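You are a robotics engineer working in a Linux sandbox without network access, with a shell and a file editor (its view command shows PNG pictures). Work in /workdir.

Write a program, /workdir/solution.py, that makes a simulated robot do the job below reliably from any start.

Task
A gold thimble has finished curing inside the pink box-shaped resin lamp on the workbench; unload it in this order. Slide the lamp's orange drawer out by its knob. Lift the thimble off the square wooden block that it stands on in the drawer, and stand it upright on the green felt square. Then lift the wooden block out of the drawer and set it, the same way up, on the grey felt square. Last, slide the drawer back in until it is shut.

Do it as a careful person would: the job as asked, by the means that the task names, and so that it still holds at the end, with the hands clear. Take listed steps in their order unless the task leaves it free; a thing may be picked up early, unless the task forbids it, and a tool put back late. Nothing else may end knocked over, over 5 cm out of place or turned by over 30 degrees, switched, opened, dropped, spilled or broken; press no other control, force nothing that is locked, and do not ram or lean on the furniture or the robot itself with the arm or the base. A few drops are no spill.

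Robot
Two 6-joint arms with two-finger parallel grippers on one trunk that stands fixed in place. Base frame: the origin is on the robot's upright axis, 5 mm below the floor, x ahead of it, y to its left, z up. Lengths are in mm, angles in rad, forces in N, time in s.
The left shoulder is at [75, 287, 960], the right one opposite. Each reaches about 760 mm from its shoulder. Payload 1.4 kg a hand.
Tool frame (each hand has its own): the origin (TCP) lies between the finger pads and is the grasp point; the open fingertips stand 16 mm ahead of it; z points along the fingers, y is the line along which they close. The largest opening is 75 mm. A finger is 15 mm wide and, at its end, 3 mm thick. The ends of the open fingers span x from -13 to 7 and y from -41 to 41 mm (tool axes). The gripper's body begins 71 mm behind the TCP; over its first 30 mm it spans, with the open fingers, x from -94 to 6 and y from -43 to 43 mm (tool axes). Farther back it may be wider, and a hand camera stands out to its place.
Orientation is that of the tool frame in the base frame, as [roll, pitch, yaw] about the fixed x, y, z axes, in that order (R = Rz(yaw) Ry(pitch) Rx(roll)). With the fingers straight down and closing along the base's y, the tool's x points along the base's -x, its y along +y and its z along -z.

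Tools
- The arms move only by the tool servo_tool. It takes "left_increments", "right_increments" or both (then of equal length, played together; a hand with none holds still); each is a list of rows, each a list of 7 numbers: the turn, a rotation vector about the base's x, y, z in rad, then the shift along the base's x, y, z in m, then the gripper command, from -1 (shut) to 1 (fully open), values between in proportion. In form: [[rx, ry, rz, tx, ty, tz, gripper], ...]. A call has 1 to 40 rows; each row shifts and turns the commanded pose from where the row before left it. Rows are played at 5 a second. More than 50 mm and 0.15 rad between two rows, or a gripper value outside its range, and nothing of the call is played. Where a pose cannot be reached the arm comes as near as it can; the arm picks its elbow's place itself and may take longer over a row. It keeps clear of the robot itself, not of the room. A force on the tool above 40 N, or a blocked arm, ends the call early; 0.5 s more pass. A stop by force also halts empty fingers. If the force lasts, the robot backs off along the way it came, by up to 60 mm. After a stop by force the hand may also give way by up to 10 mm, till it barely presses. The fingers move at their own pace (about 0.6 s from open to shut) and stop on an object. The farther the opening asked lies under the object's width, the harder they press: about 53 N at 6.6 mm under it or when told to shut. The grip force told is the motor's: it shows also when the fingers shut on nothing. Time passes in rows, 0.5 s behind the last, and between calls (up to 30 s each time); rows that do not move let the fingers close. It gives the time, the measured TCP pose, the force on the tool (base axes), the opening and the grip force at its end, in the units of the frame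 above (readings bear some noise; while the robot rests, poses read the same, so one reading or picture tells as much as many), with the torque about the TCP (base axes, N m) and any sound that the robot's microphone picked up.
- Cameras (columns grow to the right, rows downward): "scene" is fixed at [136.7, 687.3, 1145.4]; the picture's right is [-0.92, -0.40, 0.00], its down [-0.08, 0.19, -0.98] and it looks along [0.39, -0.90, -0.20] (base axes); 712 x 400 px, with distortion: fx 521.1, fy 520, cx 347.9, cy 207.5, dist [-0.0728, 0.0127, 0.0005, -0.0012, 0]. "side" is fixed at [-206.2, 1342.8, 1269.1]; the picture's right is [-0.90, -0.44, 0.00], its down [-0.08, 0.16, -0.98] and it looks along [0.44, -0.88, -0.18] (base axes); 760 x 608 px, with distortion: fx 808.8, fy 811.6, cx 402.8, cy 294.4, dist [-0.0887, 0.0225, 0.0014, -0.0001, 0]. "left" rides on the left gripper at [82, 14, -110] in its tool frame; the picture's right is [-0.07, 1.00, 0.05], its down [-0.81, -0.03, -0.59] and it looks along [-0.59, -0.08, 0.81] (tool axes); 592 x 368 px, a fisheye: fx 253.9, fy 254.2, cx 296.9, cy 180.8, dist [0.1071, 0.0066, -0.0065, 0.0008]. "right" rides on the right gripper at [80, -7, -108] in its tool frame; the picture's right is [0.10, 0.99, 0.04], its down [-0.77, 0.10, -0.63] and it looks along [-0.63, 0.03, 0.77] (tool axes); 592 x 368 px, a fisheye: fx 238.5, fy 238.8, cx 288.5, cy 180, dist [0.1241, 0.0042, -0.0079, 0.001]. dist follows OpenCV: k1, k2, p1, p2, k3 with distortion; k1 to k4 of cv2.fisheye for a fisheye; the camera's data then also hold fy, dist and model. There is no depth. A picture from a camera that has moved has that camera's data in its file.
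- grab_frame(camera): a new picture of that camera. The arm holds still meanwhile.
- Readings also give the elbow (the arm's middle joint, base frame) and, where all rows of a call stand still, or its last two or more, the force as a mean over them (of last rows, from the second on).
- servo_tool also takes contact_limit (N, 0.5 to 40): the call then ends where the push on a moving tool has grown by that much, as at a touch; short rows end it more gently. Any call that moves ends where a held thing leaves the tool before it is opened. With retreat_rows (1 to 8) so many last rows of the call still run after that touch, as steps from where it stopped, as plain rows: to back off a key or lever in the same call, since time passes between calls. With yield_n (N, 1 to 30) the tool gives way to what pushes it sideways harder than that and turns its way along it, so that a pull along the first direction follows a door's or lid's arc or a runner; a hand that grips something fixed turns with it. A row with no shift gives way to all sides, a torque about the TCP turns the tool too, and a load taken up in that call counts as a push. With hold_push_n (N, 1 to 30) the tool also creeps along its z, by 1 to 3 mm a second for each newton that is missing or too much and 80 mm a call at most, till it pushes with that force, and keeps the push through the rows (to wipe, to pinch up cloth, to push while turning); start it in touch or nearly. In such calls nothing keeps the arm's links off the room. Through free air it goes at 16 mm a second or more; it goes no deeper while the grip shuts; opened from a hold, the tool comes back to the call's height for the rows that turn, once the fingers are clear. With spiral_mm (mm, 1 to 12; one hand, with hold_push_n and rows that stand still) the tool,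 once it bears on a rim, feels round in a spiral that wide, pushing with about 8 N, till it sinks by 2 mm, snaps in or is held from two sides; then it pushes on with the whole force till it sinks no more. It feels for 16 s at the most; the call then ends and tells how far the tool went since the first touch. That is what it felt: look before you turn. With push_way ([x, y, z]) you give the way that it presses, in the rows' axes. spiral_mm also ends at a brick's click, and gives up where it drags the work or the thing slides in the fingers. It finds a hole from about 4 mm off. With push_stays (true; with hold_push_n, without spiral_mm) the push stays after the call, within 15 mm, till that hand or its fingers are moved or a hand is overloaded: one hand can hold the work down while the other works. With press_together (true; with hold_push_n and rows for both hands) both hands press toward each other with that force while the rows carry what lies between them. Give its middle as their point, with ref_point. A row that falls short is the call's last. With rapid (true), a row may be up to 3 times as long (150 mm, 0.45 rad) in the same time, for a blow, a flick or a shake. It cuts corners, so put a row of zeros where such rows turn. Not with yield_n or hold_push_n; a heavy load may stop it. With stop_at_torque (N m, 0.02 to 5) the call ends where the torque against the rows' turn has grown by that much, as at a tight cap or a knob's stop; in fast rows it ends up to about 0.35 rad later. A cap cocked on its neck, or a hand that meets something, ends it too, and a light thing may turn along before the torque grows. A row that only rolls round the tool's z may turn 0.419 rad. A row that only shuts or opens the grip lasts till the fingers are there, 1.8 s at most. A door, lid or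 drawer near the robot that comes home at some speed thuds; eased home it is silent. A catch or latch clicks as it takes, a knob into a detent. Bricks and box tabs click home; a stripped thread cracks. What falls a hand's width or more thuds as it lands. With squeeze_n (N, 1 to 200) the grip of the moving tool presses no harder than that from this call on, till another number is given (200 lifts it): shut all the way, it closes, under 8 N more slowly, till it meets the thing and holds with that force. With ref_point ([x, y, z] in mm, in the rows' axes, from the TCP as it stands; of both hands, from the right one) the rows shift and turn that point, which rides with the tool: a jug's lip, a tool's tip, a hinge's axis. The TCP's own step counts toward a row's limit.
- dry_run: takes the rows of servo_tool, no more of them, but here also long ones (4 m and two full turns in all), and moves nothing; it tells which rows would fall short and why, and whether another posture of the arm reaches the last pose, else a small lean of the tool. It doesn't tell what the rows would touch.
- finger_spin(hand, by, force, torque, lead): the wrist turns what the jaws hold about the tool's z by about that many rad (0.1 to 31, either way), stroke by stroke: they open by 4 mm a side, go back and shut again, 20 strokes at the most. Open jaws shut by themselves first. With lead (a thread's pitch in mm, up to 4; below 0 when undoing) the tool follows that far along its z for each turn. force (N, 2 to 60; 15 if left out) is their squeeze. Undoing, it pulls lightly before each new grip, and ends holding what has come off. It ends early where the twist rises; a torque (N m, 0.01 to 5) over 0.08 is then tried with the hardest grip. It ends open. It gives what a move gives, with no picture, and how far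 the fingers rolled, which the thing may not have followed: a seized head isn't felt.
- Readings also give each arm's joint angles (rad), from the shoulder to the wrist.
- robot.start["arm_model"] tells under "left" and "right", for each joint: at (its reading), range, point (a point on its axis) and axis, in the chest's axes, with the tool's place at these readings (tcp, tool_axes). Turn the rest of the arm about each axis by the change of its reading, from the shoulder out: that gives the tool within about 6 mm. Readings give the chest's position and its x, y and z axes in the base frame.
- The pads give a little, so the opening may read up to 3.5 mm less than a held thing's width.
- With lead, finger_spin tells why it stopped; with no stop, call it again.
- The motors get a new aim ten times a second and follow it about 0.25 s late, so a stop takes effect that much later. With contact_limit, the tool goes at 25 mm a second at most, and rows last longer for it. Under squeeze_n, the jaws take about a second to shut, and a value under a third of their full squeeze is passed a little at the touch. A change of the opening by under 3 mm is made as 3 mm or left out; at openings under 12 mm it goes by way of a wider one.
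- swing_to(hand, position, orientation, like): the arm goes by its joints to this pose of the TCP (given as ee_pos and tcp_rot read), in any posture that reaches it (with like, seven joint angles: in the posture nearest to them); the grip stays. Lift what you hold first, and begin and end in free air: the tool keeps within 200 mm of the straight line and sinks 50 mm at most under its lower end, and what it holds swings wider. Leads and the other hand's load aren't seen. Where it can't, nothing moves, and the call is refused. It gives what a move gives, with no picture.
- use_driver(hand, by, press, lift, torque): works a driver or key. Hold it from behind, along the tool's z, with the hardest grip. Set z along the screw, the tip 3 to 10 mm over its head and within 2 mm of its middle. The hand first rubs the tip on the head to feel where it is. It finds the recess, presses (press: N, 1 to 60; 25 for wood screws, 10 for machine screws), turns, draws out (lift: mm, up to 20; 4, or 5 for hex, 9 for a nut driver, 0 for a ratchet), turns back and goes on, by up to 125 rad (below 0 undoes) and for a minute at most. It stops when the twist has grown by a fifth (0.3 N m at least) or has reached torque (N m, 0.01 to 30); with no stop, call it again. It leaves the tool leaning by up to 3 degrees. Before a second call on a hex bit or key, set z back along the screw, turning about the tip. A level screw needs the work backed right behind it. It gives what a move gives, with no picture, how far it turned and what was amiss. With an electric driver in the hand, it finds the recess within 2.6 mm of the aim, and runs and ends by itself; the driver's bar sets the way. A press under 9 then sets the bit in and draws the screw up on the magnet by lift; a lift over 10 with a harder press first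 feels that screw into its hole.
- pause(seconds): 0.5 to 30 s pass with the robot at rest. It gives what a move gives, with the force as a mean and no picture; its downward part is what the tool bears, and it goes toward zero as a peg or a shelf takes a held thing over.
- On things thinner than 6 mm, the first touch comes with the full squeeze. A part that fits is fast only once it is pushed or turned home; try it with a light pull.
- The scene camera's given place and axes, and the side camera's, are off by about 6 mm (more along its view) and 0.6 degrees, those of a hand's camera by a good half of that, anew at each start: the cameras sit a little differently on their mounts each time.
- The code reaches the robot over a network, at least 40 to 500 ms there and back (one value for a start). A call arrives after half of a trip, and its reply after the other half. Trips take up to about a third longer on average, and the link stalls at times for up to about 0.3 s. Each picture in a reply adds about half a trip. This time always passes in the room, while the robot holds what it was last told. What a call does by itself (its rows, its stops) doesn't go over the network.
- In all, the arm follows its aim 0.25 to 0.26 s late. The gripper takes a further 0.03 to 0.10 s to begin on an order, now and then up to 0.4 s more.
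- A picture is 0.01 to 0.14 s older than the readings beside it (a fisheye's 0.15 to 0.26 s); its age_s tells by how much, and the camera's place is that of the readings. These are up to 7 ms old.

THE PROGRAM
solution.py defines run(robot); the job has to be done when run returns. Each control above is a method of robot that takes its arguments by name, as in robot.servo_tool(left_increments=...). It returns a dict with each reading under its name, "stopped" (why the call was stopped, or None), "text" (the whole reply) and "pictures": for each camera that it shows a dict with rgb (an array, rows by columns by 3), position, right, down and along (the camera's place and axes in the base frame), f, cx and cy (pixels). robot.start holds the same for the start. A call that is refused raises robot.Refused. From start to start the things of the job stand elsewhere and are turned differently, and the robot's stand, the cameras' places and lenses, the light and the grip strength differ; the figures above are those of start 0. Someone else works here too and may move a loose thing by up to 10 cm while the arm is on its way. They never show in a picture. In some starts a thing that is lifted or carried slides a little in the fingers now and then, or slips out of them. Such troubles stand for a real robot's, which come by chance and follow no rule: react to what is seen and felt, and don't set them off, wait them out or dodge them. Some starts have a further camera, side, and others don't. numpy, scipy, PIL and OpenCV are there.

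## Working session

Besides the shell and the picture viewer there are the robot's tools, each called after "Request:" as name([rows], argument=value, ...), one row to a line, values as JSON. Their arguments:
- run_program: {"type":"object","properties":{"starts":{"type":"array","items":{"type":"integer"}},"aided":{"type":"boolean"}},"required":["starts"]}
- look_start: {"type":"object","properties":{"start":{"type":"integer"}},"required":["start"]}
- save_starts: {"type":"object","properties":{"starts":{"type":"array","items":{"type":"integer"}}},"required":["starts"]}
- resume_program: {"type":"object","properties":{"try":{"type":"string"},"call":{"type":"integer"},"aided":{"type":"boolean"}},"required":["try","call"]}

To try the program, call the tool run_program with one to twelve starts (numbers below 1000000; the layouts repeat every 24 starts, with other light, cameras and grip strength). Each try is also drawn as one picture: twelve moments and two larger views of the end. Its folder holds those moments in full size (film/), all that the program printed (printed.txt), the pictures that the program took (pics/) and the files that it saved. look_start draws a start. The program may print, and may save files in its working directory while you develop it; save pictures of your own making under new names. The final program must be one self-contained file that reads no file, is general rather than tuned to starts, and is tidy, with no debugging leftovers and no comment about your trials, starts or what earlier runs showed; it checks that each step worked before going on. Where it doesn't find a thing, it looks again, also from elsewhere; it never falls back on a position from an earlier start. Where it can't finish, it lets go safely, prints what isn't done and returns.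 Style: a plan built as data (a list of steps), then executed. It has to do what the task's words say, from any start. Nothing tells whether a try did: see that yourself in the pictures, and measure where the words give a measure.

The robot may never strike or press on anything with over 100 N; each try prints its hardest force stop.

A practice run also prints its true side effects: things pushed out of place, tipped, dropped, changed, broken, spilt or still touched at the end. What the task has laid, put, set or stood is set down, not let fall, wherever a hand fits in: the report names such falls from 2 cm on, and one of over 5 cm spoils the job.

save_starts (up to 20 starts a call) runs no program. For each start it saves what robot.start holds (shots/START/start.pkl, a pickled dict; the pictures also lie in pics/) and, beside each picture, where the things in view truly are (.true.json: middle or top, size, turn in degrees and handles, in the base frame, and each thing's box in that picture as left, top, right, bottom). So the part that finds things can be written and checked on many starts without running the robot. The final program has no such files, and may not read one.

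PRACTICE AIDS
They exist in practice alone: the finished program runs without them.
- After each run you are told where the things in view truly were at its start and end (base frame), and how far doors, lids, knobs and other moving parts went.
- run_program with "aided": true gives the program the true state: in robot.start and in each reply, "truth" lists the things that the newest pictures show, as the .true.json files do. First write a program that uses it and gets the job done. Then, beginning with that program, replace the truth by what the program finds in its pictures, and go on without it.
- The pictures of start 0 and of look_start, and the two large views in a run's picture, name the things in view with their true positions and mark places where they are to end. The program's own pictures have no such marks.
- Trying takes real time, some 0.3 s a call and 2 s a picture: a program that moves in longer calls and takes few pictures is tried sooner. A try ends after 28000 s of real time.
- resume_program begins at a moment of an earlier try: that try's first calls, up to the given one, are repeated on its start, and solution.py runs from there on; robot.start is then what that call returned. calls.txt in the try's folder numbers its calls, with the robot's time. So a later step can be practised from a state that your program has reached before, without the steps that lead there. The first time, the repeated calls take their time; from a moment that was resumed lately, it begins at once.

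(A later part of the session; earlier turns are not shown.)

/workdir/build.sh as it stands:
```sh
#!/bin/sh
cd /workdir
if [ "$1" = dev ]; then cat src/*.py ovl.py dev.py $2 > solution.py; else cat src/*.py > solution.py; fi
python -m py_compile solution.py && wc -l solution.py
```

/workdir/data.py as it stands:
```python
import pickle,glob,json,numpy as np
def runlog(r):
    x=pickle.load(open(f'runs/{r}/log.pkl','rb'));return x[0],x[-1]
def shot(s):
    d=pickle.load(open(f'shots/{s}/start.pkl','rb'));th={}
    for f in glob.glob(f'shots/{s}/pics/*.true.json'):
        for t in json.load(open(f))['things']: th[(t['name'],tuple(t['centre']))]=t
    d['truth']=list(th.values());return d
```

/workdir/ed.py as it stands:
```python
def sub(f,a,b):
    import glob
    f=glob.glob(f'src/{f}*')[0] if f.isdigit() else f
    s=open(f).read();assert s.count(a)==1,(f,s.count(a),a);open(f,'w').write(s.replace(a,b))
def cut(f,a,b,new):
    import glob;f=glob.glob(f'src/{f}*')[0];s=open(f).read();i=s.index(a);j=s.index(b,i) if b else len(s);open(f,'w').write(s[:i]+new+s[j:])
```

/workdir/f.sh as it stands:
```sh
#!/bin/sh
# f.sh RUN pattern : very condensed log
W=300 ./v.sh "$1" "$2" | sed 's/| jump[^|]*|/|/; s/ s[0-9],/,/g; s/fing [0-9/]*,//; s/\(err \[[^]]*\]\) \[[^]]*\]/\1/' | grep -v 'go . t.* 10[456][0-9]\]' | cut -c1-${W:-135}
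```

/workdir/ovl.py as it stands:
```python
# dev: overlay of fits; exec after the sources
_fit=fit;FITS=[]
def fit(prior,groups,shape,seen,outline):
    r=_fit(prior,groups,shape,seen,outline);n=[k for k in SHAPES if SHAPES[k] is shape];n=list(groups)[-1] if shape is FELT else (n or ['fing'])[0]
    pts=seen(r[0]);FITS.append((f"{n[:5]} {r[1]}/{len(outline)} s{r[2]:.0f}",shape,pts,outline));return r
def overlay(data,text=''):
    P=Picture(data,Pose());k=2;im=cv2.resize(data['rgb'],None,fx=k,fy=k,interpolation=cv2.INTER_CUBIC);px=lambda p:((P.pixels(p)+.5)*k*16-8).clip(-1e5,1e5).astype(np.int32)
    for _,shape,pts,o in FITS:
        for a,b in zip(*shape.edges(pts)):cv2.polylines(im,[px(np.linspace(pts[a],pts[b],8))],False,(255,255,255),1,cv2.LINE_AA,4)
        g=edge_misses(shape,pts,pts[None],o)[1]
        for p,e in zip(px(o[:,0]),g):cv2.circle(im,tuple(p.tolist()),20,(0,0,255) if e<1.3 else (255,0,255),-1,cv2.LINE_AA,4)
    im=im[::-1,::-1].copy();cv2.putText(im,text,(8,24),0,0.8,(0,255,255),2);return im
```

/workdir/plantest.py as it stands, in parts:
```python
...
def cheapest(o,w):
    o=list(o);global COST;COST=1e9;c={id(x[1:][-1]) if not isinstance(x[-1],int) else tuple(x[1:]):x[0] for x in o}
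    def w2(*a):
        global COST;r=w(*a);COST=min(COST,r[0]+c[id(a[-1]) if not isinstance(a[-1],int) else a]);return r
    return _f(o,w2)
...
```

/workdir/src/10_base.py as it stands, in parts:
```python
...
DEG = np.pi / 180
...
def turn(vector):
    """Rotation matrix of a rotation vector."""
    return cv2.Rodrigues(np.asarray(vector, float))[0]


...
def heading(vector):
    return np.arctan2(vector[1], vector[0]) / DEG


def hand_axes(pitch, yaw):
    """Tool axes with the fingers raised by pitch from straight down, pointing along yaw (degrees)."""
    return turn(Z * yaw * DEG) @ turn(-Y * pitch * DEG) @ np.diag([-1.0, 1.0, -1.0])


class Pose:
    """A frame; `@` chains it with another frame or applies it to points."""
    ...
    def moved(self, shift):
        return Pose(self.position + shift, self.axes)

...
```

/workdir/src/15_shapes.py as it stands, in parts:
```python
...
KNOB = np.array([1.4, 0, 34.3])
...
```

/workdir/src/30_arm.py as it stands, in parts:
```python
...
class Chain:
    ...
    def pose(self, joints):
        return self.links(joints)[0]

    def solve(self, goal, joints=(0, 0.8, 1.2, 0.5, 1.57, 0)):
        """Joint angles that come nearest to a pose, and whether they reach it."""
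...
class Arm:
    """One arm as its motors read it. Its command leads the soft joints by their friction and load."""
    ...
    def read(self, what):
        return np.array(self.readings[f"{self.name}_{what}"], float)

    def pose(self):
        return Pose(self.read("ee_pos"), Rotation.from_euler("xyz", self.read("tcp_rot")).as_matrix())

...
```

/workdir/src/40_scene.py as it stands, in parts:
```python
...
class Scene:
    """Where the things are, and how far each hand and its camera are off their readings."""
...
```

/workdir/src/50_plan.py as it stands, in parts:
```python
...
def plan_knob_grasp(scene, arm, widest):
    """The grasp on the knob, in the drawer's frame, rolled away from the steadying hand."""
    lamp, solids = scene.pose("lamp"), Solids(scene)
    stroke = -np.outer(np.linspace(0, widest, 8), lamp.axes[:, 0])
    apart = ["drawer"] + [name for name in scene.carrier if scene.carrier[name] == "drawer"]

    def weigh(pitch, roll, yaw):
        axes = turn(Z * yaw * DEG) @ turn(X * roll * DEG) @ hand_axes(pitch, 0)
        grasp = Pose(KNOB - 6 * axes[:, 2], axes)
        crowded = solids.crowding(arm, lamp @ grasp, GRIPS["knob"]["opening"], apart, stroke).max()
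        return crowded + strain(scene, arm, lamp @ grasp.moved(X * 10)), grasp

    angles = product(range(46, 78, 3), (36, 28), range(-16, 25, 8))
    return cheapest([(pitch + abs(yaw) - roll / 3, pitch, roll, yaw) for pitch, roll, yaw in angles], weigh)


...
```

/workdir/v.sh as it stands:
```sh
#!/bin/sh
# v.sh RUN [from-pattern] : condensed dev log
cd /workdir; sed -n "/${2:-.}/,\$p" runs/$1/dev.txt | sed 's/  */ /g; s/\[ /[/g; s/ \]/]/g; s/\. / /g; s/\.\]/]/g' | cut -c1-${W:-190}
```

```bash
cd /workdir && python plantest.py; diff <(grep -n "def plan_knob_grasp" -A22 src_015/50_plan.py) /dev/null | cut -c1-170; grep -n "def strain\|def reaches" -A8 src_015/*.py | cut -c1-170
```

```text
0 100 63/-28 | thi r 51/31 cr0 -> [-1. -0.] 46/20 cr0 c5 | blo l 48/0 cr0 -> [-0.  0.] 48/-14 cr0 c0 | knob 56/30 c34 cam48 0.8s
1 100 48/-28 | thi r 39/26 cr0 -> [-0. -0.] 39/10 cr0 c0 | blo l 39/0 cr0 -> [-0.  0.] 39/-24 cr0 c0 | knob 56/30 c34 cam49 0.2s
2 100 63/-28 | thi r 36/26 cr0 -> [-0. -0.] 36/8 cr0 c0 | blo r 36/0 cr0 -> [0. 6.] 36/64 cr0 c12 | knob 56/30 c34 cam45 0.5s
3 100 60/-28 | thi r 39/24 cr0 -> [-0. -0.] 39/20 cr0 c0 | blo r 42/-0 cr0 -> [-0. -0.] 42/40 cr0 c0 | knob 56/30 c34 cam45 0.3s
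4 100 69/-28 | thi r 36/26 cr0 -> [-0. -0.] 36/2 cr0 c0 | blo r 36/0 cr0 -> [-6.  2.] 36/3 cr0 c10 | knob 56/30 c34 cam46 0.5s
5 100 57/-28 | thi l 42/-27 cr0 -> [-0.  0.] 42/-48 cr0 c0 | blo l 42/-0 cr0 -> [-0.  0.] 42/-16 cr0 c0 | knob 60/25 c94 cam30 0.9s
6 100 54/-28 | thi r 48/28 cr0 -> [-0. -0.] 48/11 cr0 c0 | blo l 45/-0 cr0 -> [-0.  0.] 45/-10 cr0 c0 | knob 56/30 c34 cam45 0.4s
7 100 60/-28 | thi r 51/31 cr0 -> [-1. -0.] 46/19 cr0 c5 | blo l 45/-0 cr0 -> [-0.  0.] 45/-15 cr0 c0 | knob 56/30 c34 cam44 0.6s
8 100 60/-28 | thi r 48/23 cr0 -> [-0. -0.] 48/20 cr0 c0 | blo l 51/0 cr0 -> [-1.  0.] 46/-7 cr0 c5 | knob 56/30 c34 cam49 0.7s
9 100 66/-28 | thi r 42/26 cr0 -> [-3. -1.] 42/39 cr0 c5 | blo r 45/0 cr0 -> [-0. -0.] 45/46 cr0 c0 | knob 52/16 c45 cam50 0.7s
10 100 57/-28 | thi l 42/-27 cr0 -> [-0.  0.] 42/-42 cr0 c0 | blo l 45/-0 cr0 -> [-0.  0.] 45/-1 cr0 c0 | knob 62/22 c306 cam24 0.9s
11 100 66/-28 | thi r 60/22 cr0 -> [-3. -0.] 45/11 cr0 c15 | blo l 54/-0 cr22 -> [-1.  0.] 49/-12 cr0 c5 | knob 60/17 c48 cam36 2.7s
12 100 72/-28 | thi r 51/22 cr0 -> [-1. -0.] 46/6 cr0 c5 | blo r 51/0 cr0 -> [-8.  3.] 51/4 cr0 c13 | knob 56/30 c34 cam46 1.4s
13 100 48/-28 | thi r 45/33 cr0 -> [-0. -0.] 45/17 cr0 c0 | blo l 36/0 cr0 -> [-0.  0.] 36/-6 cr0 c0 | knob 56/30 c34 cam45 0.2s
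14 100 66/-28 | thi r 51/25 cr0 -> [-1. -0.] 46/19 cr0 c5 | blo l 51/-12 cr66 -> [-1.  0.] 46/-9 cr0 c5 | knob 56/30 c34 cam43 2.0s
15 100 72/-28 | thi r 42/27 cr0 -> [-0. -0.] 42/15 cr0 c0 | blo r 45/0 cr0 -> [-0. -0.] 45/43 cr0 c0 | knob 56/30 c34 cam46 0.5s
16 88 57/-28 | thi r 48/24 cr0 -> [-9. -8.] 48/28 cr0 c12 | blo l 51/-0 cr0 -> [-0.  0.] 51/-8 cr0 c0 | knob 52/16 c50 cam47 1.7s
17 100 57/-28 | thi r 36/31 cr0 -> [-3.  1.] 36/-1 cr0 c7 | blo r 39/-0 cr0 -> [-0. -0.] 39/43 cr0 c0 | knob 52/40 c64 cam46 0.7s
18 100 57/-28 | thi r 45/32 cr0 -> [-0. -0.] 45/23 cr0 c0 | blo l 45/0 cr0 -> [-0.  0.] 45/-10 cr0 c0 | knob 56/30 c34 cam44 0.3s
19 88 60/-28 | thi l 51/-32 cr0 -> [-22.  -0.] 46/0 cr0 c30 | blo l 51/-6 cr28 -> [-1.  0.] 46/-10 cr0 c5 | knob 56/30 c34 cam43 3.6s
20 100 54/-28 | thi r 36/26 cr0 -> [-0. -0.] 36/13 cr0 c0 | blo r 36/0 cr0 -> [-0. -0.] 36/48 cr0 c0 | knob 56/30 c34 cam47 0.1s
21 88 69/-28 | thi r 48/29 cr0 -> [-0. -0.] 48/20 cr0 c0 | blo r 51/-0 cr0 -> [-21.  -0.] 51/2 cr0 c26 | knob 56/30 c37 cam43 1.6s
22 100 57/-28 | thi l 45/-28 cr0 -> [ 1. -1.] 50/-43 cr24 c29 | blo l 45/-0 cr0 -> [-0.  0.] 45/-18 cr0 c0 | knob 58/27 c37 cam39 1.5s
23 100 57/-28 | thi r 48/29 cr0 -> [-0. -0.] 48/12 cr0 c0 | blo l 45/0 cr0 -> [-0.  0.] 45/-22 cr0 c0 | knob 56/30 c34 cam45 0.3s
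1,23d0
< 98:def plan_knob_grasp(scene, arm, widest):
< 99-    """The grasp on the knob, in the drawer's frame, rolled away from the steadying hand."""
< 100-    lamp, solids, choices = scene.pose("lamp"), Solids(scene), []
< 101-    stroke = -np.outer(np.linspace(0, widest, 8), lamp.axes[:, 0])
< 102-    for pitch, roll, yaw in product(range(46, 72, 3), (36, 28), range(-16, 25, 8)):
< 103-        axes = turn(Z * yaw * DEG) @ turn(X * roll * DEG) @ hand_axes(pitch, 0)
< 104-        grasp = Pose(KNOB - 6 * axes[:, 2], axes)
< 105-        apart = ["drawer"] + [name for name in scene.carrier if scene.carrier[name] == "drawer"]
< 106-        crowded = solids.crowding(arm, lamp @ grasp, GRIPS["knob"]["opening"], apart, stroke).max()
< 107-        choices.append((pitch + abs(yaw) - roll / 3 + crowded, arm, [lamp @ grasp.moved(X * 10)], grasp))
< 108-    return first_in_reach(scene, choices)
< 109-
< 110-
< 111-def plan_grasp(scene, name, felt):
< 112-    """The arm and its grasp, in the thing's frame, with which a thing can be taken to its felt."""
< 113-    thing, grip, solids, choices = scene.pose(name), GRIPS[name], Solids(scene), []
< 114-    facing, target = heading(thing.axes[:, 0]), scene.pose(felt).position
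< 115-    for arm, pitch in product(scene.arms.values(), range(36, 64, 3)):
< 116-        straight = bearing(arm, thing.position)
< 117-        if name == "block":
< 118-            square = facing + 90 * round((straight - facing) / 90)
< 119-            holds = [(square + skew * np.sign(straight - square), (4 - short, 0, 11), skew + short / 2)
< 120-                     for skew, short in product((0, 6, 12), (0, 5, 10))]
src_015/30_arm.py:44:    def reaches(self, goal, elbow_bend=0.52):
src_015/30_arm.py-45-        """Whether a pose can be reached with some room to spare."""
src_015/30_arm.py-46-        joints, reached = self.solve(goal)
src_015/30_arm.py-47-        return reached and joints[2] > elbow_bend and abs(joints - self.limits).min() > 0.08
src_015/30_arm.py-48-
src_015/30_arm.py-49-
src_015/30_arm.py-50-class Arm:
src_015/30_arm.py-51-    """One arm as its motors read it. Its command leads the soft joints by their friction and load."""
src_015/30_arm.py-52-
```

```bash
cd /workdir && cat > k1.py <<'E'
import sys,time
from data import *
for f in sorted(glob.glob('src/[1-5]*.py')):exec(compile(open(f).read(),f,'exec'))
np.set_printoptions(linewidth=220,suppress=True,precision=2)
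class R:pass
for s in (5,10,22):
    st=shot(s);r=R();r.start=st;arms={n:Arm(r,n,dict(st)) for n in('left','right')};S=Scene(r,arms);T=st['truth']
    tr=[t for t in T if t['name']=='resin lamp tray'][0];k=tr['handles'][0];B=S.belief
    B.mean[B.slots['lamp']]=k[0],k[1],heading(-np.array(tr['axis']));B.mean[B.slots['bench']]=k[2]-35
    print(s,k,B['lamp'],arms['right'].chain.limits)
    a=arms['right'];lamp=S.pose('lamp')
    for pitch in (46,49,52,55,58,61):
      for roll in (28,36,48):
        o=[]
        for yaw in (0,8,16,24):
          axes = turn(Z * yaw * DEG) @ turn(X * roll * DEG) @ hand_axes(pitch, 0);g = Pose(KNOB - 6 * axes[:, 2], axes)
          q,ok=a.chain.solve(lamp@g.moved(X*10));o.append('%s e%.2f c%.0f'%('ok' if ok else '--',q[2],(g@a.camera_place)[2]))
        print(' ',pitch,roll,*o,sep=' | ')
E
python k1.py | head -44
```

```text
5 [658.0, 84.0, 889.0] [658.    84.     6.34] [[-2.58 -1.54  0.03 -1.54  0.03 -2.06]
 [ 3.02  2.06  3.05  1.54  3.11  2.06]]
  | 46 | 28 | -- e0.43 c45 | -- e0.43 c45 | -- e0.21 c45 | -- e0.17 c45
  | 46 | 36 | -- e0.43 c42 | -- e0.43 c42 | -- e0.18 c42 | -- e0.09 c42
  | 46 | 48 | ok e0.55 c38 | -- e0.03 c38 | -- e0.16 c38 | -- e0.10 c38
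  | 49 | 28 | -- e0.43 c38 | -- e0.43 c38 | -- e0.43 c38 | -- e0.43 c38
  | 49 | 36 | -- e0.28 c36 | -- e0.43 c36 | -- e0.43 c36 | -- e0.17 c36
  | 49 | 48 | ok e0.71 c33 | ok e0.44 c33 | -- e0.43 c33 | -- e0.16 c33
  | 52 | 28 | -- e0.18 c31 | -- e0.03 c31 | -- e0.43 c31 | -- e0.43 c31
  | 52 | 36 | ok e0.56 c30 | ok e0.31 c30 | -- e0.43 c30 | -- e0.43 c30
  | 52 | 48 | ok e0.82 c28 | ok e0.66 c28 | -- e0.15 c28 | -- e0.22 c28
  | 55 | 28 | ok e0.49 c25 | ok e0.39 c25 | -- e0.21 c25 | -- e0.43 c25
  | 55 | 36 | ok e0.71 c24 | ok e0.62 c24 | ok e0.28 c24 | -- e0.43 c24
  | 55 | 48 | ok e0.90 c23 | ok e0.79 c23 | ok e0.56 c23 | -- e0.43 c23
  | 58 | 28 | ok e0.66 c18 | ok e0.64 c18 | ok e0.52 c18 | -- e0.06 c18
  | 58 | 36 | ok e0.82 c18 | ok e0.76 c18 | ok e0.62 c18 | -- e0.16 c18
  | 58 | 48 | ok e0.97 c18 | ok e0.88 c18 | ok e0.72 c18 | ok e0.29 c18
  | 61 | 28 | ok e0.78 c11 | ok e0.77 c11 | ok e0.70 c11 | ok e0.54 c11
  | 61 | 36 | ok e0.90 c11 | ok e0.86 c11 | ok e0.77 c11 | ok e0.57 c11
  | 61 | 48 | ok e1.03 c13 | ok e0.96 c13 | ok e0.84 c13 | ok e0.62 c13
10 [663.0, 82.0, 896.0] [663.    82.     6.34] [[-2.58 -1.54  0.03 -1.54  0.03 -2.06]
 [ 3.02  2.06  3.05  1.54  3.11  2.06]]
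  | 46 | 28 | -- e0.43 c45 | -- e0.43 c45 | -- e0.19 c45 | -- e0.12 c45
  | 46 | 36 | -- e0.43 c42 | -- e0.50 c42 | -- e0.14 c42 | -- e0.04 c42
  | 46 | 48 | ok e0.40 c37 | -- e0.43 c37 | -- e0.12 c37 | -- e0.07 c37
  | 49 | 28 | -- e0.43 c38 | -- e0.43 c38 | -- e0.43 c38 | -- e0.20 c38
  | 49 | 36 | -- e0.28 c36 | -- e0.43 c36 | -- e0.22 c36 | -- e0.13 c36
  | 49 | 48 | ok e0.63 c32 | -- e0.17 c32 | -- e0.20 c32 | -- e0.12 c32
  | 52 | 28 | -- e0.44 c32 | -- e0.43 c32 | -- e0.43 c32 | -- e0.43 c32
  | 52 | 36 | ok e0.42 c30 | -- e0.43 c30 | -- e0.43 c30 | -- e0.21 c30
  | 52 | 48 | ok e0.76 c27 | ok e0.56 c27 | -- e0.32 c27 | -- e0.18 c27
  | 55 | 28 | ok e0.24 c25 | -- e0.09 c25 | -- e0.43 c25 | -- e0.43 c25
  | 55 | 36 | ok e0.63 c24 | ok e0.50 c24 | -- e0.39 c24 | -- e0.43 c24
  | 55 | 48 | ok e0.85 c22 | ok e0.72 c22 | ok e0.41 c22 | -- e0.43 c22
  | 58 | 28 | ok e0.58 c19 | ok e0.54 c19 | ok e0.31 c19 | -- e0.43 c19
  | 58 | 36 | ok e0.76 c18 | ok e0.69 c18 | ok e0.51 c18 | -- e0.30 c18
  | 58 | 48 | ok e0.93 c17 | ok e0.83 c17 | ok e0.65 c17 | -- e0.03 c17
  | 61 | 28 | ok e0.71 c12 | ok e0.70 c12 | ok e0.62 c12 | ok e0.38 c12
  | 61 | 36 | ok e0.85 c12 | ok e0.80 c12 | ok e0.70 c12 | ok e0.44 c12
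  | 61 | 48 | ok e0.99 c12 | ok e0.91 c12 | ok e0.78 c12 | ok e0.51 c12
22 [659.0, 56.0, 894.0] [659.    56.     4.57] [[-2.58 -1.54  0.03 -1.54  0.03 -2.06]
 [ 3.02  2.06  3.05  1.54  3.11  2.06]]
  | 46 | 28 | -- e0.43 c46 | -- e0.43 c46 | -- e0.21 c46 | -- e0.14 c46
  | 46 | 36 | ok e0.43 c44 | -- e0.30 c44 | -- e0.17 c44 | -- e0.10 c44
```

```bash
cd /workdir && python - <<'E'
from ed import *
sub('50','''    angles = product(range(46, 78, 3), (36, 28), range(-16, 25, 8))
    return cheapest([(pitch + abs(yaw) - roll / 3, pitch, roll, yaw) for pitch, roll, yaw in angles], weigh)''','''    angles = product(range(46, 78, 3), (28, 36, 46), range(-16, 25, 8))
    return cheapest([(pitch + abs(yaw) + abs(roll - 36) / 3, pitch, roll, yaw) for pitch, roll, yaw in angles], weigh)''')
E
python plantest.py | sed 's/|.*| knob/knob/' | tr '\n' ';'; ./build.sh dev
```

```text
0 100 63/-28 knob 56/30 c46 cam48 0.8s;1 100 48/-28 knob 56/30 c46 cam49 0.2s;2 100 63/-28 knob 56/30 c46 cam45 0.5s;3 100 60/-28 knob 56/30 c46 cam45 0.3s;4 100 69/-28 knob 56/30 c46 cam46 0.5s;5 100 57/-28 knob 61/27 c57 cam39 0.5s;6 100 54/-28 knob 56/30 c46 cam45 0.3s;7 100 60/-28 knob 56/30 c46 cam44 0.6s;8 100 60/-28 knob 56/30 c46 cam49 0.7s;9 100 66/-28 knob 52/16 c57 cam50 0.7s;10 100 57/-28 knob 61/27 c57 cam38 0.4s;11 100 66/-28 knob 65/29 c55 cam35 2.7s;12 100 72/-28 knob 56/30 c46 cam46 1.3s;13 100 48/-28 knob 56/30 c46 cam45 0.2s;14 100 66/-28 knob 56/30 c46 cam43 1.9s;15 100 72/-28 knob 56/30 c46 cam46 0.5s;16 88 57/-28 knob 52/16 c62 cam47 1.7s;17 100 57/-28 knob 52/40 c76 cam46 0.8s;18 100 57/-28 knob 56/30 c46 cam44 0.3s;19 88 60/-28 knob 56/30 c46 cam43 3.5s;20 100 54/-28 knob 56/30 c46 cam47 0.1s;21 88 69/-28 knob 56/30 c49 cam43 1.6s;22 100 57/-28 knob 58/27 c49 cam39 1.6s;23 100 57/-28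 knob 56/30 c46 cam45 0.3s;1317 solution.py
```

Request:
run_program(starts=[132,17,26,34])

```text
start 132: the program ran to its end; ended at 232 s after 127 calls; force stops 0; side effects: none; picture: runs/016_start132/film.png
truly, at the start (base frame, mm): resin lamp tray middle [752.0, -35.0, 879.0], slid to 0.0 (shut 0.0, open 105.0); thimble middle [757.0, -35.0, 907.0], turned -88.0 degrees; felt patch middle [559.0, -244.0, 862.0], turned -104.0 degrees; printing block middle [757.0, -35.0, 885.0], turned -88.0 degrees; felt patch middle [589.0, 60.0, 862.0], turned 138.0 degrees; resin pendant middle [475.0, -96.0, 863.0], turned -66.0 degrees; resin pendant middle [471.0, -15.0, 863.0], turned -66.0 degrees; felt flower middle [476.0, 177.0, 862.0], turned -93.0 degrees; wooden tag middle [494.0, 312.0, 862.0], turned -71.0 degrees; tape cassette middle [559.0, -384.0, 868.0], turned -52.0 degrees; chipboard tag middle [489.0, -459.0, 861.0], turned -96.0 degrees; label printer text key middle [723.0, -221.0, 911.0], slid to -0.0 (shut 0.0, open 3.0)
truly, at the end (base frame, mm): resin lamp tray middle [752.0, -35.0, 879.0], slid to 0.0 (shut 0.0, open 105.0); thimble middle [559.0, -246.0, 875.0], turned -102.0 degrees; felt patch middle [559.0, -244.0, 862.0], turned -104.0 degrees; printing block middle [591.0, 72.0, 877.0], turned -87.0 degrees; felt patch middle [589.0, 60.0, 862.0], turned 138.0 degrees; felt flower middle [476.0, 177.0, 862.0], turned -93.0 degrees; wooden tag middle [494.0, 312.0, 862.0], turned -71.0 degrees; resin pendant middle [475.0, -96.0, 863.0], turned -66.0 degrees; tape cassette middle [559.0, -384.0, 868.0], turned -52.0 degrees; resin pendant middle [471.0, -15.0, 863.0], turned -66.0 degrees; chipboard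 tag middle [489.0, -459.0, 861.0], turned -96.0 degrees; leather patch middle [459.0, 536.0, 862.0], turned -88.0 degrees; glue gun dock power switch middle [681.0, 152.0, 884.0], turned to -10.0 degrees (shut -10.0, open 10.0); rubber stamp middle [602.0, -470.0, 895.0], turned -144.0 degrees; label printer text key middle [723.0, -221.0, 911.0], slid to -0.0 (shut 0.0, open 3.0); label printer print key middle [725.0, -291.0, 911.0], slid to -0.0 (shut 0.0, open 3.0)
truly, parts that move: resin lamp tray slides from 0 (shut) to 105 (open) mm: 0 at the start, 0 to 103.7 on the way, 0 at the end; label printer text key slides from 0 (shut) to 3 (open) mm: -0 at the start, -0 to -0 on the way, -0 at the end; glue gun dock power switch turns from -10 (shut) to 10 (open) degrees: -10 at the start, -10 to -10 on the way, -10 at the end; glue gun trigger slides from 0 (shut) to 9 (open) mm: -0 at the start, -0 to -0 on the way, -0 at the end; embosser crank turns from 0 (shut) to 1080 (open) degrees: 0 at the start, 0 to 0 on the way, 0 at the end; resin lamp start key slides from 0 (shut) to 3 (open) mm: -0 at the start, -0 to -0 on the way, -0 at the end; label printer print key slides from 0 (shut) to 3 (open) mm: -0 at the start, -0 to -0 on the way, -0 at the end

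start 17: the program ran to its end; ended at 223 s after 160 calls; force stops 0; side effects: none; picture: runs/016_start17/film.png
truly, at the start (base frame, mm): resin lamp tray middle [680.0, -50.0, 874.0], slid to 0.0 (shut 0.0, open 105.0); thimble middle [686.0, -51.0, 904.0], turned -95.0 degrees; felt patch middle [492.0, -56.0, 858.0], turned -86.0 degrees; printing block middle [686.0, -51.0, 880.0], turned -95.0 degrees; felt patch middle [483.0, 98.0, 858.0], turned -48.0 degrees; resin pendant middle [405.0, -63.0, 859.0], turned -95.0 degrees; resin pendant middle [399.0, 3.0, 859.0], turned -126.0 degrees; felt flower middle [432.0, 199.0, 858.0], turned -93.0 degrees; tape cassette middle [428.0, -341.0, 863.0], turned -88.0 degrees; chipboard tag middle [402.0, -415.0, 857.0], turned -92.0 degrees; wooden tag middle [467.0, 322.0, 858.0], turned -37.0 degrees; label printer text key middle [630.0, -232.0, 907.0], slid to -0.0 (shut 0.0, open 3.0); rubber stamp middle [541.0, -405.0, 890.0], turned -153.0 degrees; label printer print key middle [624.0, -302.0, 907.0], slid to -0.0 (shut 0.0, open 3.0); resin lamp start key middle [671.0, -100.0, 947.0], slid to -0.0 (shut 0.0, open 3.0); glue gun dock power switch middle [631.0, 144.0, 880.0], turned to -10.0 degrees (shut -10.0, open 10.0)
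truly, at the end (base frame, mm): resin lamp tray middle [693.0, -50.0, 874.0], slid to 0.0 (shut 0.0, open 105.0); thimble middle [491.0, -60.0, 872.0], turned -105.0 degrees; felt patch middle [492.0, -56.0, 858.0], turned -86.0 degrees; printing block middle [483.0, 97.0, 873.0], turned -48.0 degrees; felt patch middle [483.0, 98.0, 858.0], turned -48.0 degrees; felt flower middle [432.0, 199.0, 858.0], turned -93.0 degrees; tape cassette middle [428.0, -341.0, 863.0], turned -88.0 degrees; wooden tag middle [467.0, 322.0, 858.0], turned -37.0 degrees; resin pendant middle [405.0, -63.0, 859.0], turned -95.0 degrees; chipboard tag middle [402.0, -415.0, 857.0], turned -92.0 degrees; label printer text key middle [630.0, -232.0, 907.0], slid to -0.0 (shut 0.0, open 3.0); rubber stamp middle [541.0, -405.0, 890.0], turned -153.0 degrees; label printer print key middle [624.0, -302.0, 907.0], slid to -0.0 (shut 0.0, open 3.0); resin pendant middle [399.0, 3.0, 859.0], turned -126.0 degrees; glue gun dock power switch middle [631.0, 144.0, 880.0], turned to -10.0 degrees (shut -10.0, open 10.0); glue gun trigger middle [684.0, 170.0, 955.0], slid to -0.0 (shut 0.0, open 9.0)
truly, parts that move: resin lamp tray slides from 0 (shut) to 105 (open) mm: 0 at the start, 0 to 102.1 on the way, 0 at the end; label printer text key slides from 0 (shut) to 3 (open) mm: -0 at the start, -0 to -0 on the way, -0 at the end; label printer print key slides from 0 (shut) to 3 (open) mm: -0 at the start, -0 to -0 on the way, -0 at the end; resin lamp start key slides from 0 (shut) to 3 (open) mm: -0 at the start, -0 to -0 on the way, -0 at the end; glue gun dock power switch turns from -10 (shut) to 10 (open) degrees: -10 at the start, -10 to -10 on the way, -10 at the end; glue gun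 trigger slides from 0 (shut) to 9 (open) mm: -0 at the start, -0 to -0 on the way, -0 at the end

start 26: the program ran to its end; ended at 247 s after 151 calls; force stops 0; side effects: none; picture: runs/016_start26/film.png
truly, at the start (base frame, mm): resin lamp tray middle [669.0, -110.0, 876.0], slid to 0.0 (shut 0.0, open 105.0); thimble middle [674.0, -111.0, 904.0], turned -95.0 degrees; felt patch middle [383.0, -257.0, 859.0], turned 39.0 degrees; printing block middle [674.0, -111.0, 882.0], turned -95.0 degrees; felt patch middle [520.0, 7.0, 859.0], turned 144.0 degrees; resin pendant middle [395.0, -140.0, 860.0], turned -41.0 degrees; felt flower middle [421.0, 135.0, 859.0], turned -96.0 degrees; resin pendant middle [392.0, -57.0, 860.0], turned -66.0 degrees; wooden tag middle [462.0, 216.0, 859.0], turned -62.0 degrees; tape cassette middle [460.0, -375.0, 865.0], turned -143.0 degrees; chipboard tag middle [353.0, -472.0, 858.0], turned -93.0 degrees; glue gun dock power switch middle [621.0, 85.0, 881.0], turned to -10.0 degrees (shut -10.0, open 10.0); label printer text key middle [619.0, -292.0, 908.0], slid to -0.0 (shut 0.0, open 3.0); resin lamp start key middle [660.0, -160.0, 948.0], slid to -0.0 (shut 0.0, open 3.0); label printer print key middle [613.0, -361.0, 908.0], slid to -0.0 (shut 0.0, open 3.0); glue gun trigger middle [673.0, 110.0, 956.0], slid to -0.0 (shut 0.0, open 9.0)
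truly, at the end (base frame, mm): resin lamp tray middle [669.0, -110.0, 876.0], slid to 0.0 (shut 0.0, open 105.0); thimble middle [386.0, -255.0, 873.0], turned -137.0 degrees; felt patch middle [383.0, -257.0, 859.0], turned 39.0 degrees; printing block middle [518.0, 13.0, 874.0], turned -28.0 degrees; felt patch middle [520.0, 7.0, 859.0], turned 144.0 degrees; wooden tag middle [462.0, 216.0, 859.0], turned -62.0 degrees; felt flower middle [421.0, 135.0, 859.0], turned -96.0 degrees; resin pendant middle [395.0, -140.0, 860.0], turned -41.0 degrees; tape cassette middle [460.0, -375.0, 865.0], turned -143.0 degrees; resin pendant middle [392.0, -57.0, 860.0], turned -66.0 degrees; label printer text key middle [619.0, -292.0, 908.0], slid to -0.0 (shut 0.0, open 3.0); chipboard tag middle [353.0, -472.0, 858.0], turned -93.0 degrees; label printer print key middle [613.0, -361.0, 908.0], slid to -0.0 (shut 0.0, open 3.0); leather patch middle [445.0, 491.0, 859.0], turned -95.0 degrees; glue gun dock power switch middle [621.0, 85.0, 881.0], turned to -10.0 degrees (shut -10.0, open 10.0); glue gun trigger middle [673.0, 110.0, 956.0], slid to -0.0 (shut 0.0, open 9.0)
truly, parts that move: resin lamp tray slides from 0 (shut) to 105 (open) mm: 0 at the start, 0 to 102.4 on the way, 0 at the end; glue gun dock power switch turns from -10 (shut) to 10 (open) degrees: -10 at the start, -10 to -10 on the way, -10 at the end; label printer text key slides from 0 (shut) to 3 (open) mm: -0 at the start, -0 to -0 on the way, -0 at the end; resin lamp start key slides from 0 (shut) to 3 (open) mm: -0 at the start, -0 to -0 on the way, -0 at the end; label printer print key slides from 0 (shut) to 3 (open) mm: -0 at the start, -0 to -0 on the way, -0 at the end; glue gun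 trigger slides from 0 (shut) to 9 (open) mm: -0 at the start, -0 to -0 on the way, -0 at the end; embosser crank turns from 0 (shut) to 1080 (open) degrees: 0 at the start, 0 to 0 on the way, 0 at the end

start 34: the program ran to its end; ended at 197 s after 127 calls; force stops 0; side effects: none; picture: runs/016_start34/film.png
truly, at the start (base frame, mm): resin lamp tray middle [733.0, 90.0, 880.0], slid to 0.0 (shut 0.0, open 105.0); thimble middle [738.0, 91.0, 910.0], turned -84.0 degrees; felt patch middle [500.0, -93.0, 864.0], turned 39.0 degrees; printing block middle [738.0, 91.0, 886.0], turned -84.0 degrees; felt patch middle [526.0, 289.0, 864.0], turned 74.0 degrees; chipboard tag middle [507.0, -359.0, 862.0], turned -79.0 degrees; rubber stamp middle [603.0, -362.0, 896.0], turned -111.0 degrees; resin pendant middle [450.0, 85.0, 864.0], turned -122.0 degrees; felt flower middle [428.0, 269.0, 863.0], turned -83.0 degrees; tape cassette middle [636.0, -257.0, 869.0], turned -129.0 degrees; resin pendant middle [455.0, 10.0, 864.0], turned -90.0 degrees; sign board middle [558.0, -534.0, 867.0], turned -84.0 degrees; ink pad middle [739.0, -347.0, 867.0], turned -129.0 degrees; stamps drawer middle [672.0, -440.0, 725.0], slid to 0.0 (shut 0.0, open 328.0); wooden tag middle [440.0, 435.0, 863.0], turned -121.0 degrees; label printer print key middle [727.0, -167.0, 912.0], slid to -0.0 (shut 0.0, open 3.0)
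truly, at the end (base frame, mm): resin lamp tray middle [733.0, 92.0, 880.0], slid to 0.0 (shut 0.0, open 105.0); thimble middle [502.0, -94.0, 878.0], turned -105.0 degrees; felt patch middle [500.0, -93.0, 864.0], turned 39.0 degrees; printing block middle [526.0, 289.0, 878.0], turned -91.0 degrees; felt patch middle [526.0, 289.0, 864.0], turned 74.0 degrees; felt flower middle [428.0, 269.0, 863.0], turned -83.0 degrees; resin pendant middle [450.0, 85.0, 864.0], turned -122.0 degrees; chipboard tag middle [507.0, -359.0, 862.0], turned -79.0 degrees; wooden tag middle [440.0, 435.0, 863.0], turned -121.0 degrees; resin pendant middle [455.0, 10.0, 864.0], turned -90.0 degrees; rubber stamp middle [603.0, -362.0, 896.0], turned -111.0 degrees; glue gun dock power switch middle [647.0, 272.0, 885.0], turned to -10.0 degrees (shut -10.0, open 10.0); tape cassette middle [636.0, -257.0, 869.0], turned -129.0 degrees; glue gun trigger middle [694.0, 307.0, 960.0], slid to -0.0 (shut 0.0, open 9.0); glue gun middle [718.0, 310.0, 950.0], turned -84.0 degrees; glue gun dock middle [689.0, 307.0, 881.0], turned -84.0 degrees
truly, parts that move: resin lamp tray slides from 0 (shut) to 105 (open) mm: 0 at the start, 0 to 103.3 on the way, 0 at the end; stamps drawer slides from 0 (shut) to 328 (open) mm: 0 at the start, 0 to 0 on the way, 0 at the end; label printer print key slides from 0 (shut) to 3 (open) mm: -0 at the start, -0 to -0 on the way, -0 at the end; glue gun dock power switch turns from -10 (shut) to 10 (open) degrees: -10 at the start, -10 to -10 on the way, -10 at the end; glue gun trigger slides from 0 (shut) to 9 (open) mm: -0 at the start, -0 to -0 on the way, -0 at the end; resin lamp start key slides from 0 (shut) to 3 (open) mm: -0 at the start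, -0 to -0 on the way, -0 at the end; label printer text key slides from 0 (shut) to 3 (open) mm: -0 at the start, -0 to -0 on the way, -0 at the end; label printer lid turns from 0 (shut) to 100 (open) degrees: -0 at the start, -0 to -0 on the way, -0 at the end
```

```bash
cd /workdir && grep -H "Trouble\|Not done\|EXC\|!!\|guess" runs/016_*/dev.txt | cut -c6-200; grep -c Done runs/016_*/dev.txt; for r in 132 17 26 34; do grep -o " B0\.[0-9]*" runs/016_start$r/dev.txt | tr -d '\n' | sed 's/B0//g'; echo; done
```

```text
016_start17/dev.txt:   !! None {'right hand out of reach, approached as far as the arm can': "row 1 (row 1: the arm can't take that pose from this posture; short by 0.0 mm and 0.052 rad)"}
016_start17/dev.txt:   !! stopped in row 5 (left hand): the arm was blocked; the commanded pose is now the measured one {}
016_start17/dev.txt:Trouble with 'slide the drawer shut': stopped in row 5 (left hand): the arm was blocked; the commanded pose is now the measured one
016_start26/dev.txt:   !! stopped in row 6 (right hand): the held thing left the tool; the commanded pose is now the measured one {}
016_start26/dev.txt:Trouble with 'stand the thimble on the green felt': stopped in row 6 (right hand): the held thing left the tool; the commanded pose is now the measured one
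016_start26/dev.txt:    guess thimble 0 0.75 up 0.75 [576.5 -87.4  36.2]
016_start26/dev.txt:    guess thimble 0 0.76 up 0.76 [576.3 -86.6  36. ]
016_start26/dev.txt:    guess thimble 0 0.79 up 0.79 [577.7 -88.1  35.8]
runs/016_start132/dev.txt:5
runs/016_start17/dev.txt:5
runs/016_start26/dev.txt:5
runs/016_start34/dev.txt:5
 .13 .41 .16 .43 .00 .30 .37 .32 .23 .37 .29 .27 .24 .26 .36 .36 .28 .16 .61 .51 .00 .00 .00 .00 .63 .65 .68 .67 .00 .00 .00 .00 .00 .00 .00 .00 .00 .00 .58
 .13 .33 .13 .23 .00 .31 .36 .38 .30 .38 .26 .18 .13 .19 .33 .33 .32 .26 .48 .40 .00 .00 .00 .00 .51 .52 .57 .53 .00 .52 .00 .00 .00 .00 .00 .00 .00 .43 .57 .00 .00 .00 .00 .00 .00 .00 .00 .00 .00 .00 .00 .59
 .13 .00 .12 .00 .00 .19 .42 .37 .30 .33 .14 .43 .42 .43 .39 .37 .32 .39 .25 .23 .22 .22 .41 .34 .33 .30 .44 .60 .00 .00 .00 .00 .58 .56 .60 .57 .00 .00 .00 .00 .00 .00 .00 .00 .00 .00 .49
 .16 .00 .16 .00 .00 .34 .42 .36 .28 .45 .23 .00 .00 .00 .44 .39 .35 .17 .63 .72 .00 .00 .00 .00 .33 .41 .44 .00 .00 .00 .00 .00 .00 .00 .00 .00 .00 .00 .72
```

```bash
cd /workdir && W=170 ./f.sh 016_start17 'Done: set the block' 
```

```text
Done: set the block on the grey felt
 go l t123 [591 42 1008] pitch 59 yaw -33 err [-0.5 1.7 -1.3] F [-8.4 4.7 -2] w 0.0
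 L37 l | drawe 86/120, green 5/49, green 10/49, lamp 31/37, thimb 16/33 s1 B0.00 | slide 99.3 lamp [611 -49.1 -5.3]
 go l t125 [649 -1 979] pitch 60 yaw -34 err [-0.1 0.7 -0.8] F [-8.6 4.6 -0.7] w 0.0
 L38 l | drawe 65/92, lamp 56/60 s3 B0.00 | slide 99.3 lamp [612.1 -50.1 -5.6]
 go l t126 [655 -5 969] pitch 60 yaw -34 err [-1.2 -0.8 -2.7] F [-9.6 4.8 -1.9] w 0.0
 L39 l | drawe 27/30, lamp 57/64 s0 B0.00 | slide 98.8 lamp [611.8 -50.2 -5.5]
 go l t128 [658 -7 963] pitch 59 yaw -34 err [0.1 0.3 1] F [-1.4 1.2 -0.5] w 0.0
 press l [-0 -0 -2] moved [0 0.7 -1.2] [0.1 0.1 -0] F [3.9 -1.2 3.1]
 press l [-0 -0 -18] moved [-4 2.4 -11.2] [0.9 1.6 -0] F [2.4 -0.7 18.4]
 L40 l | drawe 12/52, drawe 16/52, lamp 62/69 s1 B0.00 | slide 98.8 lamp [611.7 -50.2 -5.4]
 go r t134 [462 -84 950] pitch 55 yaw 40 err [-0.2 -0.1 1.9] F [-0.4 -0.3 2] w 39.4
 L41 r |  drawe 138/147, green 94/102, lamp 20/21, thimb 18/35, block 51/56 s1 B0.51 | slide 99.2 lamp [611.6 -49.2 -5.5]
 est thimble bench [495.9 -63.7 6.6] tilt 0 true None
 est block bench [491.4 95.2 3.2] tilt 1 true None
 go r t136 [491 -50 917] pitch 55 yaw 40 err [-0.6 -0.6 0.3] F [-6.3 -3 0.1] w 39.4
 L42 r |  drawe 140/163, green 126/134, lamp 24/28, thimb 17/59, block 57/66 s1 B0.52 | slide 99.5 lamp [612 -48.8 -5.6]
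 est block bench [491.3 94.8 3.4] tilt 1 true None
 go r t138 [504 -37 902] pitch 55 yaw 40 err [-0.4 -1.4 0.8] F [-4.8 -2.2 1.1] w 39.4
 L43 r |  drawe 143/173, green 147/162, lamp 17/25, thimb 12/62, block 61/70 s1 B0.57 | slide 99.8 lamp [612.1 -49.1 -5.6]
 est block bench [490.8 94.4 3.8] tilt 1 true None
 go r t140 [508 -32 898] pitch 55 yaw 40 err [-4.9 -0.9 2.7] F [-6.6 -3.5 3.8] w 39.4
 grip r (0,) None 34.3 moved [2.1 0.1 -2.4]
 L44 r | drawe 132/160, green 194/207, lamp 18/24, thimb 27/67, block 71/78 s2 B0.53 | slide 82.8 lamp [612.9 -49.5 -6.1]
 est block bench [490.8 94.2 4.1] tilt 0 true None
 L45 l | drawe 39/120, drawe 37/120, lamp 65/71 s1 B0.00 | slide 82.2 lamp [612.3 -49.1 -5.9]
 L46 r | drawe 136/156, green 164/166, thimb 59/126, block 75/105 s7 B0.52 | slide 43.1 lamp [612 -49.1 -6.4]
 est block bench [490.8 94.9 3.7] tilt 0 true None
 L47 l | drawe 115/154, lamp 63/71 s5 B0.00 | slide 41.4 lamp [608.7 -46.9 -6]
 L48 r | drawe 114/135, green 124/125, thimb 54/101 s8 B0.00 | slide 15.1 lamp [608.7 -47.3 -6.1]
 est thimble bench [492.2 -63.4 5.5] tilt 0 true None
 L49 l | drawe 124/134, lamp 59/67 s0 B0.00 | slide 16.6 lamp [610.1 -47.4 -6]
 L50 r | drawe 119/142, green 125/127, thimb 35/65 s2 B0.00 | slide 5.9 lamp [610.2 -46.9 -6.1]
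 est thimble bench [491.9 -64.1 5.4] tilt 1 true None
 L51 l | drawe 120/127, lamp 63/71 s1 B0.00 | slide 6.8 lamp [611.2 -47.2 -6]
 L52 r | drawe 132/153 s0 B0.00 | slide -4.6 lamp [611.6 -46.7 -5.2]
 L53 l | drawe 138/141, lamp 58/67 s6 B0.00 | slide 5.3 lamp [620.7 -47.2 -5.1]
 !! stopped in row 5 (left hand): the arm was blocked; the commanded pose is now the measured one {}
Trouble with 'slide the drawer shut': stopped in row 5 (left hand): the arm was blocked; the commanded pose is now the measured one
 grip r (np.float64(41.1),) None 0.3 moved [0.7 3.8 4.1]
 go r t163 [602 -60 933] pitch 54 yaw 42 err [-10.8 -2.7 -1.9] F [0.5 1.2 -0.7] w 41.0
 L54 r |  drawe 70/73, green 65/65, thimb 6/13, block 39/42 s1 B0.43 | slide 2.5 lamp [620.8 -48.5 -4.5]
 est block bench [488 96.9 3.6] tilt 0 true None
 press l [0 0 0] moved [-5.5 1.6 0.2] [1 2.1 -0] F [-13.7 6.3 -1.4]
 go l t169 [644 2 998] pitch 58 yaw -34 err [-7.8 3.7 -27.4] F [11.5 -4.8 1] w 0.0
 L55 l |  drawe 60/65, green 28/30, lamp 8/13, block 58/58 s6 B0.57 | slide 2.1 lamp [620.6 -47.8 -4.1]
 est block bench [487.8 95.4 3.8] tilt 1 true None
 go l t177 [600 31 996] pitch 60 yaw -33 err [-1.3 0.5 -3.4] F [-5.3 2.1 -0.4] w 0.0
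 L56 l | drawe 176/181, green 41/41, lamp 32/35, thimb 27/48 s1 B0.00 | slide 5.8 lamp [622.4 -48.3 -3.6]
 est thimble bench [490.7 -64 5.4] tilt 1 true None
 go l t180 [662 -5 978] pitch 61 yaw -32 err [0.1 -0 -1.6] F [-14.5 7.2 -3.4] w 0.0
 L57 l | drawe 191/201, lamp 56/66 s0 B0.00 | slide 5.7 lamp [621.5 -47.7 -3.4]
 go l t181 [665 -6 969] pitch 61 yaw -32 err [1.4 -0.9 1.9] F [-9.1 3.2 -0.9] w 0.0
 L58 l | drawe 204/212, lamp 57/65 s0 B0.00 | slide 5.6 lamp [621.2 -47.4 -3.3]
 go l t183 [669 -7 963] pitch 61 yaw -32 err [-0 0.4 2.1] F [5.2 -2.7 2.1] w 0.0
 press l [-0 -0 -2] moved [0.2 0.8 -2.7] [0.2 0.4 -0] F [-9.8 3.9 0.5]
 press l [-0 -0 -18] moved [-3.5 1.1 -10.7] [1.1 1.8 -0.1] F [-4.5 1.9 14.6]
 L59 l | drawe 218/232, lamp 57/66 s0 B0.00 | slide 5.6 lamp [621.2 -47.5 -3.3]
 go r t191 [544 -56 946] pitch 57 yaw 9 err [-1.2 0.3 -1.7] F [-2.1 -2.3 1.2] w 41.0
 L60 r |  drawe 102/102, green 158/158, lamp 28/32, thimb 30/53 s3 B0.00 | slide 5.3 lamp [621.8 -48.5 -3.2]
 est thimble bench [491.6 -61 5.3] tilt 1 true None
 go r t193 [589 -47 917] pitch 57 yaw 9 err [-1.2 0.8 0.1] F [-8.8 -3.9 0.4] w 41.0
 L61 r |  drawe 122/127, green 149/174, lamp 39/46, thimb 48/88 s2 B0.00 | slide 5.2 lamp [622.7 -48.1 -3.1]
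 est thimble bench [492.4 -61.1 5.2] tilt 1 true None
 go r t195 [609 -44 904] pitch 57 yaw 9 err [-1 1.4 -0.4] F [-6.6 -3.4 -0.3] w 41.0
 L62 r |  drawe 141/148, green 93/106, lamp 38/43, thimb 49/86 s1 B0.00 | slide 5.2 lamp [622.3 -48.9 -3.1]
 est thimble bench [491.8 -61.6 5.2] tilt 2 true None
 go r t197 [615 -44 899] pitch 57 yaw 9 err [-1.2 1.3 -1.1] F [-8.6 -3 0.7] w 41.0
 grip r (0,) None 33.5 moved [-0.2 -0.2 -0.2]
 L63 r | drawe 195/210, green 100/106, lamp 51/59 s0 B0.00 | slide 1.0 lamp [622.1 -48.9 -3.1]
 L64 l | drawe 135/136, lamp 64/73 s1 B0.00 | slide 1.4 lamp [622 -48.3 -3.1]
 L65 r | drawe 209/225, green 95/98, lamp 50/56 s0 B0.00 | slide -1.3 lamp [621.9 -48.7 -2.9]
 L66 l | drawe 144/146, lamp 63/69 s1 B0.00 | slide -0.7 lamp [622 -48.3 -2.9]
 grip r (np.float64(41.1),) None 0.1 moved [1.8 0.6 -0.2]
 go r t211 [601 -58 925] pitch 55 yaw 10 err [0.2 1.7 -1] F [6 2.6 -1] w 41.0
 press l [0 0 0] moved [6.8 -2.7 12] [-1.5 -2.7 0.1] F [-7.6 3.8 -1.7]
 go l t219 [659 -0 998] pitch 61 yaw -31 err [-0.6 0.8 -5.8] F [0.8 -1.7 -2] w 0.0
 L67 l | drawe 166/174, lamp 56/63 s0 B0.00 | slide -0.2 lamp [621.6 -47.2 -3]
 L68 l |  drawe 62/64, green 50/53, lamp 7/14, block 64/64 s2 B0.59 | slide -0.2 lamp [622.6 -45.9 -2.9]
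 est block bench [487.7 94.6 3.8] tilt 1 true None
Done: slide the drawer shut
```

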